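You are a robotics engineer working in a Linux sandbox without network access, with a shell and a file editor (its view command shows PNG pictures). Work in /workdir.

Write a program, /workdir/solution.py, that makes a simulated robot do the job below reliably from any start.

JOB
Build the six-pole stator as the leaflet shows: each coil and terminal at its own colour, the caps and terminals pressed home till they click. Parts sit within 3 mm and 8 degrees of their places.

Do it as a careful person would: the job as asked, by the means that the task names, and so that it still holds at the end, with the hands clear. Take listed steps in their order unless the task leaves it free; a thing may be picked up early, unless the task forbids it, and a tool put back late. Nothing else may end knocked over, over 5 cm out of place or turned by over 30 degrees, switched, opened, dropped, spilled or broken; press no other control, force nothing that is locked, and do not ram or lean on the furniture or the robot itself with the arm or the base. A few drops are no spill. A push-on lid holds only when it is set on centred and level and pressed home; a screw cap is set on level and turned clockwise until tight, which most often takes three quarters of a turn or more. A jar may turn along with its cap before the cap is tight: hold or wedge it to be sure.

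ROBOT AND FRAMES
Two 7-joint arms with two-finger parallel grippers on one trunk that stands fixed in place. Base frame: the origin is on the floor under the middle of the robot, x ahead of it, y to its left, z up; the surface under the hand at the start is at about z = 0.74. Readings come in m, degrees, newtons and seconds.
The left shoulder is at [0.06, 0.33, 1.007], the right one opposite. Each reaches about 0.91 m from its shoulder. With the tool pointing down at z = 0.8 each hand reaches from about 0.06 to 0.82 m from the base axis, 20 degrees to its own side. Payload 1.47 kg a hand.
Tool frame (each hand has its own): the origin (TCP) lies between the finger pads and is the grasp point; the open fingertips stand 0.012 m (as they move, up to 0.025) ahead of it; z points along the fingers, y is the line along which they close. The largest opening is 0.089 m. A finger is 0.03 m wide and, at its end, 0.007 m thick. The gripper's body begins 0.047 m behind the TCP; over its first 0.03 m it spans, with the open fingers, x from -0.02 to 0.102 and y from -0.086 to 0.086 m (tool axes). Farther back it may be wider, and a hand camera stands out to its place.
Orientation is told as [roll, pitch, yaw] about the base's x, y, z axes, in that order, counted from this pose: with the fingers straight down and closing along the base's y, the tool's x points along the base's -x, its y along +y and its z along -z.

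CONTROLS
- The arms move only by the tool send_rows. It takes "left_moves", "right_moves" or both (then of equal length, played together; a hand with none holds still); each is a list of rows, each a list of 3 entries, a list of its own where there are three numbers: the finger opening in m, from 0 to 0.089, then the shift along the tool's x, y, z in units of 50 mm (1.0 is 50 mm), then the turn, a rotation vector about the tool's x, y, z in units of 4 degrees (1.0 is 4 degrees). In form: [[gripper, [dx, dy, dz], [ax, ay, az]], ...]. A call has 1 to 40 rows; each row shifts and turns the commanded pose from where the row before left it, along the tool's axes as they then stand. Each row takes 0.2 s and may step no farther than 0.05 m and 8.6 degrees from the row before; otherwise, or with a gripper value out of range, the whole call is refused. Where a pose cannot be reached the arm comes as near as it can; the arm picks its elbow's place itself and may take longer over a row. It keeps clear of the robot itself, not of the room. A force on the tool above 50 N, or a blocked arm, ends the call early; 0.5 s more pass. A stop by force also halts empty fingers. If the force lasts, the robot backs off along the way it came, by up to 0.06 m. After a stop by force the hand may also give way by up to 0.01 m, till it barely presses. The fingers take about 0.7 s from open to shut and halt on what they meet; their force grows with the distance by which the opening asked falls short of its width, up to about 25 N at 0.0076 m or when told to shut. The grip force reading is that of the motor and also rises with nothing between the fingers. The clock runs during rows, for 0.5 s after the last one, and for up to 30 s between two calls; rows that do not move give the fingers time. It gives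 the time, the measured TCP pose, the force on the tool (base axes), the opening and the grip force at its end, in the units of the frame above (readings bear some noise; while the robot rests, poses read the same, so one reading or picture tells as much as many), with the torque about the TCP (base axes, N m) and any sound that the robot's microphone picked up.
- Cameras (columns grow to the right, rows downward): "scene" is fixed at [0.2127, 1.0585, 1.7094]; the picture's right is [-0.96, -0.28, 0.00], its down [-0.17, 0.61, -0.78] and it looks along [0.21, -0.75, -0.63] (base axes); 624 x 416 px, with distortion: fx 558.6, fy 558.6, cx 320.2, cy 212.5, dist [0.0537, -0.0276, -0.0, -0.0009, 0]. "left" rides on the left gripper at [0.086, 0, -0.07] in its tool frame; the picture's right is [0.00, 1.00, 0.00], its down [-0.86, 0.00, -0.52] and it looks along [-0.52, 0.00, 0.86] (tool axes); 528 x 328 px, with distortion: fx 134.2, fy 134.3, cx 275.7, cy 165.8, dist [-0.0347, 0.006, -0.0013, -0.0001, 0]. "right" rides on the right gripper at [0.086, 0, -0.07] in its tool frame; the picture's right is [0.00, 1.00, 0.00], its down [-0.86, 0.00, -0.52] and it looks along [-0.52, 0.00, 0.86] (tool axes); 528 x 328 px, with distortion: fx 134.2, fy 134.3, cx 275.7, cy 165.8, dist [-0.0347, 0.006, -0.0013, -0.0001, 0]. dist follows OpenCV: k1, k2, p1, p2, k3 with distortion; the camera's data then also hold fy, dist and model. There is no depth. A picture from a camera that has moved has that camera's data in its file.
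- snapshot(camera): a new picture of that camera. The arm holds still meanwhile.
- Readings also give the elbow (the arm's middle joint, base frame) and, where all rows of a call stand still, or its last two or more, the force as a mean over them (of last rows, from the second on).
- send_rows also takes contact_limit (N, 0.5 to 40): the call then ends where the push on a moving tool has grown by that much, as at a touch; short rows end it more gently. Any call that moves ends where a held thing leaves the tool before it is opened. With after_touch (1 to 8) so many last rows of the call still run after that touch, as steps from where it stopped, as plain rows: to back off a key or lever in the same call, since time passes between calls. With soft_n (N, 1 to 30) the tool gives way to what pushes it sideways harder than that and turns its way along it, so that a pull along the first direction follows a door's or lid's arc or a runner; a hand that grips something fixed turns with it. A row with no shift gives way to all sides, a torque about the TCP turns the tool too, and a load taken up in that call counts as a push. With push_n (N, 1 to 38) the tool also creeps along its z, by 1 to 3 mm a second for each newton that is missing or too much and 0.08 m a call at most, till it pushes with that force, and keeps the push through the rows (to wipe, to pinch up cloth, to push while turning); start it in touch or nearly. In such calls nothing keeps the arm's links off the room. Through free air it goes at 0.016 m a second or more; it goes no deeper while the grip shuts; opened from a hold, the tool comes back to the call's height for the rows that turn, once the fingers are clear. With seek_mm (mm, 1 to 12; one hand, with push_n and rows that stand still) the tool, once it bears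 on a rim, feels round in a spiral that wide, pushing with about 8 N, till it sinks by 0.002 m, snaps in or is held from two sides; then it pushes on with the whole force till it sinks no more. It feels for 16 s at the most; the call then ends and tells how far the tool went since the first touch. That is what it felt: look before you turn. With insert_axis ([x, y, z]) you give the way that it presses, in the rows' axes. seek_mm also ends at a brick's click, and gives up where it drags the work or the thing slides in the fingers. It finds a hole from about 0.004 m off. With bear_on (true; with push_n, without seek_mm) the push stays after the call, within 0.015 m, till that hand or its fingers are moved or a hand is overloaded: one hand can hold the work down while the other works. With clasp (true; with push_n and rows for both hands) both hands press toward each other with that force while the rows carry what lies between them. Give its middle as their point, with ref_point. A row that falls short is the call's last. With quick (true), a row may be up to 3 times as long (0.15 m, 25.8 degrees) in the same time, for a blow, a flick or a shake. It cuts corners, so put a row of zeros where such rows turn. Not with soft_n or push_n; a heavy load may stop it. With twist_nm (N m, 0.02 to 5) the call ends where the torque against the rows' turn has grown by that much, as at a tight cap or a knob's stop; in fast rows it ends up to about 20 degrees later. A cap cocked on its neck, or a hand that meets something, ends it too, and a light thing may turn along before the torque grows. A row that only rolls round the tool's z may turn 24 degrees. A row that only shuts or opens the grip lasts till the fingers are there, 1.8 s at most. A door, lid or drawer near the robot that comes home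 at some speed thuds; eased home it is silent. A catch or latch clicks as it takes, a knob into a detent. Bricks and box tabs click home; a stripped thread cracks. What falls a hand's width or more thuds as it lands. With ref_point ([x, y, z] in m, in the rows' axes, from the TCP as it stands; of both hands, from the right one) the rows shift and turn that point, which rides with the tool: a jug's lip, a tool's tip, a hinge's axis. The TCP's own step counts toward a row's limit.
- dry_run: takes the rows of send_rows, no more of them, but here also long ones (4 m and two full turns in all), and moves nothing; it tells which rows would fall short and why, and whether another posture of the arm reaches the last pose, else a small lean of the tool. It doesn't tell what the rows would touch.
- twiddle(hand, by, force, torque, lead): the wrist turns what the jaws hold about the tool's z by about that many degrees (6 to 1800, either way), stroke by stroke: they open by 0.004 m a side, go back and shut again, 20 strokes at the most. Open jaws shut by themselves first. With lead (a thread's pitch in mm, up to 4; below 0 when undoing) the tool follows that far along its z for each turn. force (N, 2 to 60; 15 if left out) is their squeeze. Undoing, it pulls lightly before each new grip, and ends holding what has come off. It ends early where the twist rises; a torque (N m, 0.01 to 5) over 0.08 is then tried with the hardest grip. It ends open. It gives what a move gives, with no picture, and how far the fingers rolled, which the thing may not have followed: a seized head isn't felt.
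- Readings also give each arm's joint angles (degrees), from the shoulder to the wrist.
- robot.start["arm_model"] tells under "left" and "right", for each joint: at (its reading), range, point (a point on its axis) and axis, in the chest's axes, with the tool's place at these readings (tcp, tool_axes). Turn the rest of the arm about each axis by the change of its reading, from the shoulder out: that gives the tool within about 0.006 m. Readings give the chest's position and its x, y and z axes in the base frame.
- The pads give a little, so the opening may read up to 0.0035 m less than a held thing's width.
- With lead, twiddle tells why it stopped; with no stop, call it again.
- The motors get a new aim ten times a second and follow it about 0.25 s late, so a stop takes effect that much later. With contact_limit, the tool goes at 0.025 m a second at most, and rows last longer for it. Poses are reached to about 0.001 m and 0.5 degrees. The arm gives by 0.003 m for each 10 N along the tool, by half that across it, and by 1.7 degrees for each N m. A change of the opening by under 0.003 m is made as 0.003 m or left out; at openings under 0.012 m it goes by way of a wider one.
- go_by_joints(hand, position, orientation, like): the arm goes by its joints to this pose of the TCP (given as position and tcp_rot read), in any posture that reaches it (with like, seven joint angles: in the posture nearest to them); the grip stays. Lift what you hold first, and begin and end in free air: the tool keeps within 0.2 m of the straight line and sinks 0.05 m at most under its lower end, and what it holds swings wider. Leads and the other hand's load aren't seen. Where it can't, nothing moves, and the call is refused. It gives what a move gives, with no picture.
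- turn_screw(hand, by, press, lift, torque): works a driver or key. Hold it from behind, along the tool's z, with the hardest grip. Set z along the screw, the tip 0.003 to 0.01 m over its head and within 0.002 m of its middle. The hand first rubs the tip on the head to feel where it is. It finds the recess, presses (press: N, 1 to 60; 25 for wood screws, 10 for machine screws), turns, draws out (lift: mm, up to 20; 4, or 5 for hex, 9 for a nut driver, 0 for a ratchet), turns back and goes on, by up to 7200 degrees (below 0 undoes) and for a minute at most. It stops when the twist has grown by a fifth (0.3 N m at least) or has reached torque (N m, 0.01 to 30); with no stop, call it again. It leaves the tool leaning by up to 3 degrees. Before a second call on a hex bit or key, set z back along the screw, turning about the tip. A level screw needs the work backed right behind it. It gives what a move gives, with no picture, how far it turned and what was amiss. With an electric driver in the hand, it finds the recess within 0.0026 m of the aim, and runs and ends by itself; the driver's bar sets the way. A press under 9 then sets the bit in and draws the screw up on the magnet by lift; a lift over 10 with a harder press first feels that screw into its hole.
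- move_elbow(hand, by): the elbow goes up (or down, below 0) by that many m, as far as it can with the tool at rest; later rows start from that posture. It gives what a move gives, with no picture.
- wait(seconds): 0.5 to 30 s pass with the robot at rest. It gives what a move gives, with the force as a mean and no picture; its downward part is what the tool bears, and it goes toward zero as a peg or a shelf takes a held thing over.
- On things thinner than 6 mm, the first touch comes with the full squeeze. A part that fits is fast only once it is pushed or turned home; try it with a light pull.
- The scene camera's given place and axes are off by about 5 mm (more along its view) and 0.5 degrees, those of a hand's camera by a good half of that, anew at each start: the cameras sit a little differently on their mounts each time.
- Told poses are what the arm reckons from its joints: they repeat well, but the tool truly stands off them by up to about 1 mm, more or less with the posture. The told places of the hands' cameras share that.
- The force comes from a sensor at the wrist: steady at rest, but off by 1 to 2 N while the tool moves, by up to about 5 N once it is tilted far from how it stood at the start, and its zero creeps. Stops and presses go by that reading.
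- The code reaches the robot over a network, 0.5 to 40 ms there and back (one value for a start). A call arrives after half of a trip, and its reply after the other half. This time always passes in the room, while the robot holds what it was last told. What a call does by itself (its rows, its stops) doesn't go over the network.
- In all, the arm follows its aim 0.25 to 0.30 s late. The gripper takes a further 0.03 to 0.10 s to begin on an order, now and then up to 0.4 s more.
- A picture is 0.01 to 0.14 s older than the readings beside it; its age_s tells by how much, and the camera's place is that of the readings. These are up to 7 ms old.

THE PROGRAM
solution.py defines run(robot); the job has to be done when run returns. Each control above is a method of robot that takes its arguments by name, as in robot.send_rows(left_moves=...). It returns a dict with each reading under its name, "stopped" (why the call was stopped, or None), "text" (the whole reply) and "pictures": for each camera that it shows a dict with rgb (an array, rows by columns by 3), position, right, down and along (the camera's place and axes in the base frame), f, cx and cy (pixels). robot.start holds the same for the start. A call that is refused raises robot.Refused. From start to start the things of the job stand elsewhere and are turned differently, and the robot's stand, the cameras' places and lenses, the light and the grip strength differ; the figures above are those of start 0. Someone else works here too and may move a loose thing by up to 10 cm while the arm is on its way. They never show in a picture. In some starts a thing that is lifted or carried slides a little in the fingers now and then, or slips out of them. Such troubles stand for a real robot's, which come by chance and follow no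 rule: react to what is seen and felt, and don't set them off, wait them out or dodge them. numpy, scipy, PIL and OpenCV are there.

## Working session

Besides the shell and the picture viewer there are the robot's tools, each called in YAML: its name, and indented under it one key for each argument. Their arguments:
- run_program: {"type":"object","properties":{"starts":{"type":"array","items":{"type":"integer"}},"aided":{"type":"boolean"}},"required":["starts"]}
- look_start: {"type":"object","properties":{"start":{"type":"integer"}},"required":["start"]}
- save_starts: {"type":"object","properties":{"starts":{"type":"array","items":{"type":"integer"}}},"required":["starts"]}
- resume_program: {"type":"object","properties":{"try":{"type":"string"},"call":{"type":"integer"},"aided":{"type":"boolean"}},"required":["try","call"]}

Start 0 reads:
time: 0.0
left_position: [0.4402, 0.1419, 0.996]
left_tcp_rot: [0.0, 0.0, 0.0]
left_contact_force: [0.1, -0.1, 0.1]
left_wrist_torque: [0.01, 0.01, 0.0]
left_width: 0.0888
left_finger_force: 0.0
left_joint angles: [39.9, -9.9, -12.7, 122.5, -2.3, 67.2, -151.8]
left_elbow: [0.0669, 0.339, 1.304]
right_position: [0.4159, -0.2034, 1.0775]
right_tcp_rot: [0.1, -0.1, 0.0]
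right_contact_force: [0.2, 0.0, 0.0]
right_wrist_torque: [0.0, 0.03, 0.0]
right_width: 0.0888
right_finger_force: 0.2
right_joint angles: [80.1, -31.6, -45.7, 117.4, -22.0, 86.0, -139.3]
right_elbow: [0.076, -0.4569, 1.2759]
chest position: [0.0001, 0.0001, 1.0071]
chest axes: [[1.0, -0.0002, 0.0], [0.0002, 1.0, 0.0], [0.0, 0.0, 1.0]]
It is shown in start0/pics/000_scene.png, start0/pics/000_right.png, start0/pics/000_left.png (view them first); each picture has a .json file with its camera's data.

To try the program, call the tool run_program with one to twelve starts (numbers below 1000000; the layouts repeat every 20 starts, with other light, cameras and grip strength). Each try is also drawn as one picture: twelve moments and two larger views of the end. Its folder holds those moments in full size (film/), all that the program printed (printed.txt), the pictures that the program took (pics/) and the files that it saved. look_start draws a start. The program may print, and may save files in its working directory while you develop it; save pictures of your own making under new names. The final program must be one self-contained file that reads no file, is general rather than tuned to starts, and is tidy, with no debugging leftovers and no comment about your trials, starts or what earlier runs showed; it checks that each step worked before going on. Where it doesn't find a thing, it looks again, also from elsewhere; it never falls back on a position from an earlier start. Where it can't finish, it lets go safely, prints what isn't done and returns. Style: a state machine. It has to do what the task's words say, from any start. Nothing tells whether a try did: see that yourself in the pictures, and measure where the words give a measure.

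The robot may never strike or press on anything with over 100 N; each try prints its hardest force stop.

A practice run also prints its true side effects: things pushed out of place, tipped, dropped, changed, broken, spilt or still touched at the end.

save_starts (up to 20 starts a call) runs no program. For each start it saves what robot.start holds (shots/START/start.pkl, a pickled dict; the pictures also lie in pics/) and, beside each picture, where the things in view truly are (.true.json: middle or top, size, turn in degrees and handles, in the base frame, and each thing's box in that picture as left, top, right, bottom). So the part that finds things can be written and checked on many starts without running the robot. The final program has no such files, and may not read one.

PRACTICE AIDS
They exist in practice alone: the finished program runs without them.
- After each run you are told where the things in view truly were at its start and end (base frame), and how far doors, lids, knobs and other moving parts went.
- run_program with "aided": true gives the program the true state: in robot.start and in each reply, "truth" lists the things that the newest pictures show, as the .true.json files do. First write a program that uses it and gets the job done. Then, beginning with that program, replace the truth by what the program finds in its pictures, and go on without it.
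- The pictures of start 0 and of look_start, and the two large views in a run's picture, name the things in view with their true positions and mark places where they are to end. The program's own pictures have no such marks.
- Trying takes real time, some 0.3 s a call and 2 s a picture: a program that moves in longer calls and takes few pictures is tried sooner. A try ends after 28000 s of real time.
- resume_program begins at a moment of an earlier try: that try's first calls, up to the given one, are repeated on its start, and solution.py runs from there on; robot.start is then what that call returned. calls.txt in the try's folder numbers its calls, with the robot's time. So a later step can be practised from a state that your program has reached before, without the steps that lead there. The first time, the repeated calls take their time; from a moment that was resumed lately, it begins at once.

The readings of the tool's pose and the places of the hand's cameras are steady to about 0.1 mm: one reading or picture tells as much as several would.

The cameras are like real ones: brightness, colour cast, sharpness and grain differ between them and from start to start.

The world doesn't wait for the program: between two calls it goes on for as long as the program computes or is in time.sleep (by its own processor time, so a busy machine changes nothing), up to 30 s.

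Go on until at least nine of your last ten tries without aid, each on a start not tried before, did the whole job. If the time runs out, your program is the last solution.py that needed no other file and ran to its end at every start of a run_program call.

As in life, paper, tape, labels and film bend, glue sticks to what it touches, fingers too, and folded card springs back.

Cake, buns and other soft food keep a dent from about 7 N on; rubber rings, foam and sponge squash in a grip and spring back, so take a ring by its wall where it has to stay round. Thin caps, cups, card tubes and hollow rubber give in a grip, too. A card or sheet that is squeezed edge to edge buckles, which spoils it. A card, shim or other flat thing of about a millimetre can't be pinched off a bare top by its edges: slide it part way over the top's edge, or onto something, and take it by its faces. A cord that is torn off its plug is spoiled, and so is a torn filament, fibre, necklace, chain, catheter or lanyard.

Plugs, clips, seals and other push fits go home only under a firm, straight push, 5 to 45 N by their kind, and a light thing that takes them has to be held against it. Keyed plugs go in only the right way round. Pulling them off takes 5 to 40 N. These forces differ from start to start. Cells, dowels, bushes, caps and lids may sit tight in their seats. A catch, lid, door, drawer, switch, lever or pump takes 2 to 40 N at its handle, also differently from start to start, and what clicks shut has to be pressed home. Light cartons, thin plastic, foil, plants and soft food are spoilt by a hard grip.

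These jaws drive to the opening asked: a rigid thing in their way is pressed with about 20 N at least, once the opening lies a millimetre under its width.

```bash
cd /workdir; ls -laR . | head -50; nproc; free -g; python3 -c "import cv2, scipy, numpy; print(cv2.__version__, scipy.__version__, numpy.__version__)"
```

```text
.:
total 16
drwxr-xr-x  4 agent agent 4096 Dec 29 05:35 .
drwxr-xr-x 22 root  root  4096 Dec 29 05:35 ..
drwxr-xr-x  2 agent agent 4096 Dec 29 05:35 pics
drwxr-xr-x  3 agent agent 4096 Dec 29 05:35 start0

./pics:
total 8
drwxr-xr-x 2 agent agent 4096 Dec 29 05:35 .
drwxr-xr-x 4 agent agent 4096 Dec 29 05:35 ..

./start0:
total 12
drwxr-xr-x 3 agent agent 4096 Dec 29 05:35 .
drwxr-xr-x 4 agent agent 4096 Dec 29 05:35 ..
drwxr-xr-x 2 agent agent 4096 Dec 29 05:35 pics

./start0/pics:
total 844
drwxr-xr-x 2 agent agent   4096 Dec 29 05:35 .
drwxr-xr-x 3 agent agent   4096 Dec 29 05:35 ..
-rw-r--r-- 1 agent agent    274 Jan  1  1970 000_left.json
-rw-r--r-- 1 agent agent 224761 Jan  1  1970 000_left.png
-rw-r--r-- 1 agent agent    275 Jan  1  1970 000_right.json
-rw-r--r-- 1 agent agent 233876 Jan  1  1970 000_right.png
-rw-r--r-- 1 agent agent    275 Jan  1  1970 000_scene.json
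-rw-r--r-- 1 agent agent 379674 Jan  1  1970 000_scene.png
2
               total        used        free      shared  buff/cache   available
Mem:               3           0           3           0           0           3
Swap:              0           0           0
4.12.0 1.16.1 2.3.5
```

View /workdir/start0/pics/000_scene.png

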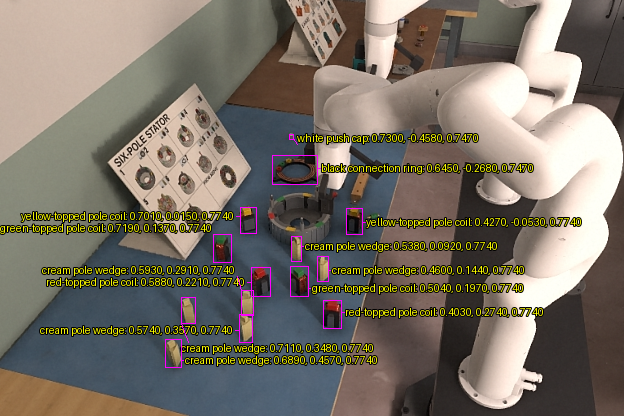

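View /workdir/start0/pics/000_right.png

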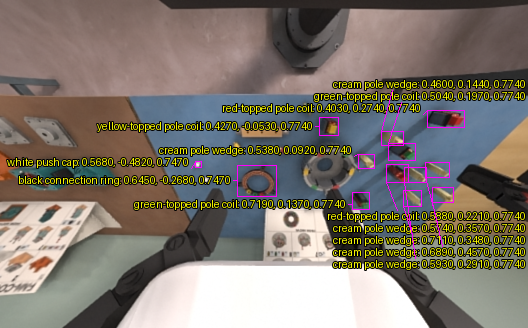

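View /workdir/start0/pics/000_left.png

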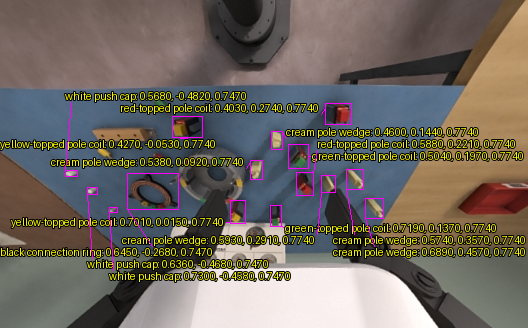

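save_starts:
  starts: [0,1,2,3,4,5,6,7,8,9,10,11,12,13,14,15,16,17,18,19]

```text
shots/0: start.pkl, pics/000_scene.true.json, pics/000_right.true.json, pics/000_left.true.json
shots/1: start.pkl, pics/000_scene.true.json, pics/000_right.true.json, pics/000_left.true.json
shots/2: start.pkl, pics/000_scene.true.json, pics/000_right.true.json, pics/000_left.true.json
shots/3: start.pkl, pics/000_scene.true.json, pics/000_right.true.json, pics/000_left.true.json
shots/4: start.pkl, pics/000_scene.true.json, pics/000_right.true.json, pics/000_left.true.json
shots/5: start.pkl, pics/000_scene.true.json, pics/000_right.true.json, pics/000_left.true.json
shots/6: start.pkl, pics/000_scene.true.json, pics/000_right.true.json, pics/000_left.true.json
shots/7: start.pkl, pics/000_scene.true.json, pics/000_right.true.json, pics/000_left.true.json
shots/8: start.pkl, pics/000_scene.true.json, pics/000_right.true.json, pics/000_left.true.json
shots/9: start.pkl, pics/000_scene.true.json, pics/000_right.true.json, pics/000_left.true.json
shots/10: start.pkl, pics/000_scene.true.json, pics/000_right.true.json, pics/000_left.true.json
shots/11: start.pkl, pics/000_scene.true.json, pics/000_right.true.json, pics/000_left.true.json
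shots/12: start.pkl, pics/000_scene.true.json, pics/000_right.true.json, pics/000_left.true.json
shots/13: start.pkl, pics/000_scene.true.json, pics/000_right.true.json, pics/000_left.true.json
shots/14: start.pkl, pics/000_scene.true.json, pics/000_right.true.json, pics/000_left.true.json
shots/15: start.pkl, pics/000_scene.true.json, pics/000_right.true.json, pics/000_left.true.json
shots/16: start.pkl, pics/000_scene.true.json, pics/000_right.true.json, pics/000_left.true.json
shots/17: start.pkl, pics/000_scene.true.json, pics/000_right.true.json, pics/000_left.true.json
shots/18: start.pkl, pics/000_scene.true.json, pics/000_right.true.json, pics/000_left.true.json
shots/19: start.pkl, pics/000_scene.true.json, pics/000_right.true.json, pics/000_left.true.json
```

```bash
cd /workdir; cat start0/pics/*.json; ls -R shots | head -40; ls pics | head
```

```text
{"position": [0.3537, 0.1428, 1.0668], "right": [0.0008, 1.0, 0.0013], "down": [0.8562, -0.0014, 0.5166], "along": [0.5166, 0.0007, -0.8562], "f": 134.2, "cx": 275.7, "cy": 165.8, "fy": 134.3, "dist": [-0.0347, 0.006, -0.0013, -0.0001, 0], "model": "radial", "age_s": 0.085}{"position": [0.3289, -0.2036, 1.1475], "right": [0.0008, 1.0, 0.0027], "down": [0.8551, -0.0022, 0.5184], "along": [0.5184, 0.0019, -0.8551], "f": 134.2, "cx": 275.7, "cy": 165.8, "fy": 134.3, "dist": [-0.0347, 0.006, -0.0013, -0.0001, 0], "model": "radial", "age_s": 0.096}{"position": [0.2127, 1.0585, 1.7094], "right": [-0.9613, -0.2756, 0.0], "down": [-0.174, 0.6069, -0.7755], "along": [0.2137, -0.7455, -0.6313], "f": 558.6, "cx": 320.2, "cy": 212.5, "fy": 558.6, "dist": [0.0537, -0.0276, -0.0, -0.0009, 0], "model": "radial", "age_s": 0.114}shots:
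0
1
10
11
12
13
14
15
16
17
18
19
2
3
4
5
6
7
8
9

shots/0:
pics
start.pkl

shots/0/pics:
000_left.json
000_left.png
000_left.true.json
000_right.json
000_right.png
000_right.true.json
000_scene.json
000_scene.png
000_scene.true.json

shots/1:
pics
start.pkl
```

```bash
cd /workdir; cat shots/0/pics/000_scene.true.json; echo; cat shots/0/pics/000_left.true.json; echo; python3 -c "
import pickle
d=pickle.load(open('shots/0/start.pkl','rb'))
for k,v in d.items():
    if k=='pictures':
        for c,p in v.items():
            print(c,{a:(b if a!='rgb' else b.shape) for a,b in p.items()})
    else: print(k,':',v)
"
python3 -c "
from PIL import Image
im=Image.open('shots/0/pics/000_scene.png'); im.resize((im.width*3,im.height*3),Image.LANCZOS).save('/tmp/a.png')
im.crop((100,70,270,270)).resize((170*6,200*6),Image.LANCZOS).save('/tmp/b.png')"
```

```text
{"time_s": 0.0, "things": [{"name": "yellow-topped pole coil", "centre": [0.427, -0.053, 0.774], "size": [0.037, 0.034, 0.068], "yaw": 85.0, "tilt": 0, "foot_top_z": [0.74, 0.808], "box": [346, 208, 362, 234]}, {"name": "green-topped pole coil", "centre": [0.719, 0.137, 0.774], "size": [0.037, 0.034, 0.068], "yaw": -173.0, "tilt": 0, "foot_top_z": [0.74, 0.808], "box": [213, 234, 231, 262]}, {"name": "red-topped pole coil", "centre": [0.403, 0.274, 0.774], "size": [0.037, 0.034, 0.068], "yaw": 95.0, "tilt": 0, "foot_top_z": [0.74, 0.808], "box": [323, 300, 341, 328]}, {"name": "yellow-topped pole coil", "centre": [0.701, 0.015, 0.774], "size": [0.037, 0.034, 0.068], "yaw": -52.0, "tilt": 0, "foot_top_z": [0.74, 0.808], "box": [240, 207, 256, 233]}, {"name": "green-topped pole coil", "centre": [0.504, 0.197, 0.774], "size": [0.037, 0.034, 0.068], "yaw": 56.0, "tilt": 0, "foot_top_z": [0.74, 0.808], "box": [290, 266, 308, 296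]}, {"name": "red-topped pole coil", "centre": [0.588, 0.221, 0.774], "size": [0.037, 0.034, 0.068], "yaw": 140.0, "tilt": 0, "foot_top_z": [0.74, 0.808], "box": [251, 267, 270, 296]}, {"name": "cream pole wedge", "centre": [0.538, 0.092, 0.774], "size": [0.02, 0.027, 0.068], "yaw": -48.0, "tilt": 0, "foot_top_z": [0.74, 0.807], "box": [291, 236, 301, 261]}, {"name": "cream pole wedge", "centre": [0.46, 0.144, 0.774], "size": [0.02, 0.027, 0.068], "yaw": -84.0, "tilt": 0, "foot_top_z": [0.74, 0.807], "box": [317, 256, 328, 281]}, {"name": "cream pole wedge", "centre": [0.574, 0.357, 0.774], "size": [0.02, 0.027, 0.068], "yaw": 156.0, "tilt": 0, "foot_top_z": [0.74, 0.807], "box": [239, 314, 252, 342]}, {"name": "cream pole wedge", "centre": [0.711, 0.348, 0.774], "size": [0.02, 0.027, 0.068], "yaw": -133.0, "tilt": 0, "foot_top_z": [0.74, 0.807], "box": [181, 297, 195, 323]}, {"name": "cream pole wedge", "centre": [0.689, 0.457, 0.774], "size": [0.02, 0.027, 0.068], "yaw": 60.0, "tilt": 0, "foot_top_z": [0.74, 0.807], "box": [165, 339, 181, 367]}, {"name": "cream pole wedge", "centre": [0.593, 0.291, 0.774], "size": [0.02, 0.027, 0.068], "yaw": -4.0, "tilt": 0, "foot_top_z": [0.74, 0.807], "box": [241, 290, 253, 315]}, {"name": "black connection ring", "centre": [0.645, -0.268, 0.747], "size": [0.157, 0.144, 0.014], "yaw": 73.0, "tilt": 0, "foot_top_z": [0.74, 0.754], "box": [272, 155, 317, 184]}, {"name": "white push cap", "centre": [0.636, -0.468, 0.747], "size": [0.015, 0.015, 0.015], "yaw": -4.0, "tilt": 0, "foot_top_z": [0.74, 0.755]}, {"name": "white push cap", "centre": [0.568, -0.482, 0.747], "size": [0.015, 0.015, 0.015], "yaw": -177.0, "tilt": 0, "foot_top_z": [0.74, 0.755]}, {"name": "white push cap", "centre": [0.73, -0.458, 0.747], "size": [0.015, 0.015, 0.015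], "yaw": -121.0, "tilt": 0, "foot_top_z": [0.74, 0.755], "box": [289, 134, 293, 139]}]}
{"time_s": 0.0, "things": [{"name": "yellow-topped pole coil", "centre": [0.427, -0.053, 0.774], "size": [0.037, 0.034, 0.068], "yaw": 85.0, "tilt": 0, "foot_top_z": [0.74, 0.808], "box": [172, 116, 202, 137]}, {"name": "green-topped pole coil", "centre": [0.719, 0.137, 0.774], "size": [0.037, 0.034, 0.068], "yaw": -173.0, "tilt": 0, "foot_top_z": [0.74, 0.808], "box": [270, 205, 281, 226]}, {"name": "red-topped pole coil", "centre": [0.403, 0.274, 0.774], "size": [0.037, 0.034, 0.068], "yaw": 95.0, "tilt": 0, "foot_top_z": [0.74, 0.808], "box": [325, 103, 351, 124]}, {"name": "yellow-topped pole coil", "centre": [0.701, 0.015, 0.774], "size": [0.037, 0.034, 0.068], "yaw": -52.0, "tilt": 0, "foot_top_z": [0.74, 0.808], "box": [230, 200, 245, 223]}, {"name": "green-topped pole coil", "centre": [0.504, 0.197, 0.774], "size": [0.037, 0.034, 0.068], "yaw": 56.0, "tilt": 0, "foot_top_z": [0.74, 0.808], "box": [288, 144, 308, 168]}, {"name": "red-topped pole coil", "centre": [0.588, 0.221, 0.774], "size": [0.037, 0.034, 0.068], "yaw": 140.0, "tilt": 0, "foot_top_z": [0.74, 0.808], "box": [296, 172, 313, 195]}, {"name": "cream pole wedge", "centre": [0.538, 0.092, 0.774], "size": [0.02, 0.027, 0.068], "yaw": -48.0, "tilt": 0, "foot_top_z": [0.74, 0.807], "box": [250, 160, 262, 179]}, {"name": "cream pole wedge", "centre": [0.46, 0.144, 0.774], "size": [0.02, 0.027, 0.068], "yaw": -84.0, "tilt": 0, "foot_top_z": [0.74, 0.807], "box": [271, 131, 282, 149]}, {"name": "cream pole wedge", "centre": [0.574, 0.357, 0.774], "size": [0.02, 0.027, 0.068], "yaw": 156.0, "tilt": 0, "foot_top_z": [0.74, 0.807], "box": [346, 169, 363, 189]}, {"name": "cream pole wedge", "centre": [0.711, 0.348, 0.774], "size":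 [0.02, 0.027, 0.068], "yaw": -133.0, "tilt": 0, "foot_top_z": [0.74, 0.807]}, {"name": "cream pole wedge", "centre": [0.689, 0.457, 0.774], "size": [0.02, 0.027, 0.068], "yaw": 60.0, "tilt": 0, "foot_top_z": [0.74, 0.807], "box": [365, 198, 383, 218]}, {"name": "cream pole wedge", "centre": [0.593, 0.291, 0.774], "size": [0.02, 0.027, 0.068], "yaw": -4.0, "tilt": 0, "foot_top_z": [0.74, 0.807], "box": [321, 175, 335, 192]}, {"name": "black connection ring", "centre": [0.645, -0.268, 0.747], "size": [0.157, 0.144, 0.014], "yaw": 73.0, "tilt": 0, "foot_top_z": [0.74, 0.754], "box": [127, 173, 178, 209]}, {"name": "white push cap", "centre": [0.636, -0.468, 0.747], "size": [0.015, 0.015, 0.015], "yaw": -4.0, "tilt": 0, "foot_top_z": [0.74, 0.755], "box": [87, 187, 97, 194]}, {"name": "white push cap", "centre": [0.568, -0.482, 0.747], "size": [0.015, 0.015, 0.015], "yaw": -177.0, "tilt": 0, "foot_top_z": [0.74, 0.755], "box": [65, 170, 77, 176]}, {"name": "white push cap", "centre": [0.73, -0.458, 0.747], "size": [0.015, 0.015, 0.015], "yaw": -121.0, "tilt": 0, "foot_top_z": [0.74, 0.755], "box": [109, 207, 117, 212]}]}
stopped : None
text : time: 0.0
left_position: [0.4402, 0.1419, 0.996]
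left_tcp_rot: [0.0, 0.0, 0.0]
left_contact_force: [0.1, -0.1, 0.1]
left_wrist_torque: [0.01, 0.01, 0.0]
left_width: 0.0888
left_finger_force: 0.0
left_joint angles: [39.9, -9.9, -12.7, 122.5, -2.3, 67.2, -151.8]
left_elbow: [0.0669, 0.339, 1.304]
right_position: [0.4159, -0.2034, 1.0775]
right_tcp_rot: [0.1, -0.1, 0.0]
right_contact_force: [0.2, 0.0, 0.0]
right_wrist_torque: [0.0, 0.03, 0.0]
right_width: 0.0888
right_finger_force: 0.2
right_joint angles: [80.1, -31.6, -45.7, 117.4, -22.0, 86.0, -139.3]
right_elbow: [0.076, -0.4569, 1.2759]
chest position: [0.0001, 0.0001, 1.0071]
chest axes: [[1.0, -0.0002, 0.0], [0.0002, 1.0, 0.0], [0.0, 0.0, 1.0]]
time : 0.0
left_position : [0.4402, 0.1419, 0.996]
left_tcp_rot : [0.0, 0.0, 0.0]
left_contact_force : [0.1, -0.1, 0.1]
left_wrist_torque : [0.01, 0.01, 0.0]
left_width : 0.0888
left_finger_force : 0.0
left_joint angles : [39.9, -9.9, -12.7, 122.5, -2.3, 67.2, -151.8]
left_elbow : [0.0669, 0.339, 1.304]
right_position : [0.4159, -0.2034, 1.0775]
right_tcp_rot : [0.1, -0.1, 0.0]
right_contact_force : [0.2, 0.0, 0.0]
right_wrist_torque : [0.0, 0.03, 0.0]
right_width : 0.0888
right_finger_force : 0.2
right_joint angles : [80.1, -31.6, -45.7, 117.4, -22.0, 86.0, -139.3]
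right_elbow : [0.076, -0.4569, 1.2759]
chest position : [0.0001, 0.0001, 1.0071]
chest axes : [[1.0, -0.0002, 0.0], [0.0002, 1.0, 0.0], [0.0, 0.0, 1.0]]
scene {'position': array([0.2127, 1.0585, 1.7094]), 'right': array([-0.9613, -0.2756,  0.    ]), 'down': array([-0.174 ,  0.6069, -0.7755]), 'along': array([ 0.2137, -0.7455, -0.6313]), 'f': 558.6, 'cx': 320.2, 'cy': 212.5, 'fy': 558.6, 'dist': array([ 0.0537, -0.0276, -0.    , -0.0009,  0.    ]), 'model': 'radial', 'age_s': 0.114, 'rgb': (416, 624, 3)}
right {'position': array([ 0.3289, -0.2036,  1.1475]), 'right': array([8.0e-04, 1.0e+00, 2.7e-03]), 'down': array([ 0.8551, -0.0022,  0.5184]), 'along': array([ 0.5184,  0.0019, -0.8551]), 'f': 134.2, 'cx': 275.7, 'cy': 165.8, 'fy': 134.3, 'dist': array([-0.0347,  0.006 , -0.0013, -0.0001,  0.    ]), 'model': 'radial', 'age_s': 0.096, 'rgb': (328, 528, 3)}
left {'position': array([0.3537, 0.1428, 1.0668]), 'right': array([8.0e-04, 1.0e+00, 1.3e-03]), 'down': array([ 0.8562, -0.0014,  0.5166]), 'along': array([ 5.166e-01,  7.000e-04, -8.562e-01]), 'f': 134.2, 'cx': 275.7, 'cy': 165.8, 'fy': 134.3, 'dist': array([-0.0347,  0.006 , -0.0013, -0.0001,  0.    ]), 'model': 'radial', 'age_s': 0.085, 'rgb': (328, 528, 3)}
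arm_model : {'left': {'at': [39.91, -9.93, -12.73, 122.52, -2.33, 67.21, -151.76], 'range': [[-175.0, 175.0], [-116.0, 118.0], [-175.0, 175.0], [-3.0, 181.0], [-175.0, 175.0], [-95.0, 178.0], [-175.0, 175.0]], 'point': [[0.06, 0.33, 0.0], [0.06, 0.33, 0.0], [0.0213, 0.3624, 0.2886], [0.0674, 0.3389, 0.2974], [0.3733, 0.1779, 0.236], [0.3733, 0.1779, 0.236], [0.4402, 0.1419, 0.139]], 'axis': [[0.0, 0.0, -1.0], [0.6416, 0.767, 0.0], [0.1322, -0.1106, -0.985], [0.4594, 0.8874, -0.038], [-0.8117, 0.4368, 0.3878], [0.4737, 0.8807, -0.0005], [0.0006, 0.0003, 1.0]], 'slides': [False, False, False, False, False, False, False], 'tcp': [0.4401, 0.1419, -0.0108], 'tool_axes': [[-1.0, 0.0005, 0.0006], [0.0005, 1.0, -0.0003], [-0.0006, -0.0003, -1.0]]}, 'right': {'at': [80.14, -31.57, -45.66, 117.43, -22.04, 86.03, -139.34], 'range': [[-175.0, 175.0], [-116.0, 118.0], [-175.0, 175.0], [-3.0, 181.0], [-175.0, 175.0], [-95.0, 178.0], [-175.0, 175.0]], 'point': [[0.06, -0.33, 0.0], [0.06, -0.33, 0.0], [0.0337, -0.4812, 0.2496], [0.0761, -0.4568, 0.2688], [0.358, -0.2532, 0.3174], [0.358, -0.2532, 0.3174], [0.4158, -0.2036, 0.2205]], 'axis': [[0.0, 0.0, 1.0], [-0.9852, 0.1712, 0.0], [-0.0896, -0.5159, 0.852], [-0.5844, 0.7199, 0.3745], [0.7572, 0.6497, -0.0676], [-0.6512, 0.7589, 0.0001], [0.0012, 0.0011, -1.0]], 'slides': [False, False, False, False, False, False, False], 'tcp': [0.416, -0.2034, 0.0707], 'tool_axes': [[-1.0, 0.0005, -0.0012], [0.0005, 1.0, 0.0011], [0.0012, 0.0011, -1.0]]}}
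```

View /tmp/a.png

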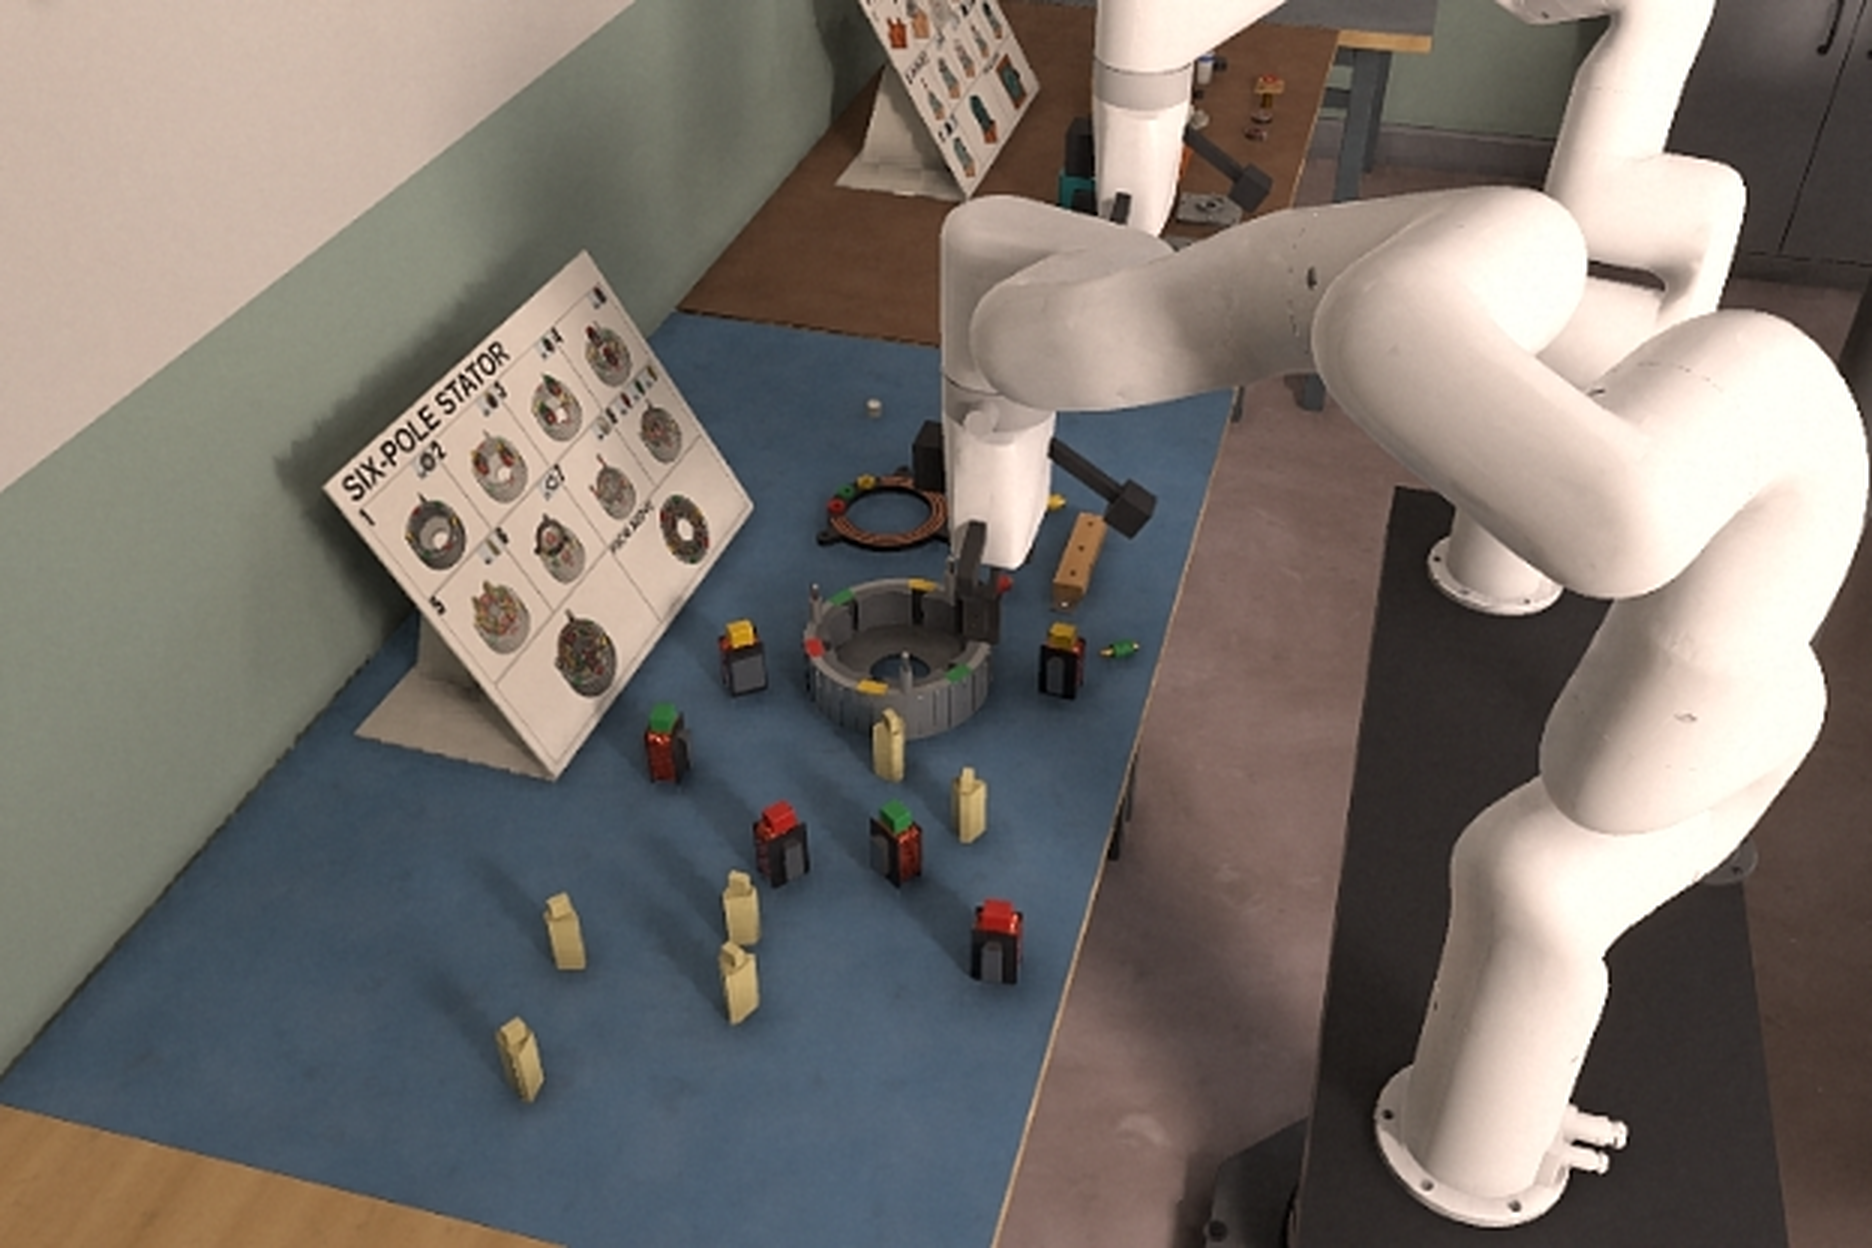

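```bash
cd /workdir; python3 -c "
from PIL import Image
for k in range(0,20,6):
    W=Image.new('RGB',(624*3,416*2))
    for i in range(6):
        if k+i<20:
            W.paste(Image.open(f'shots/{k+i}/pics/000_scene.png'),(624*(i%3),416*(i//3)))
    W.save(f'/tmp/m{k}.png')
"
```

```text
(no output)
```

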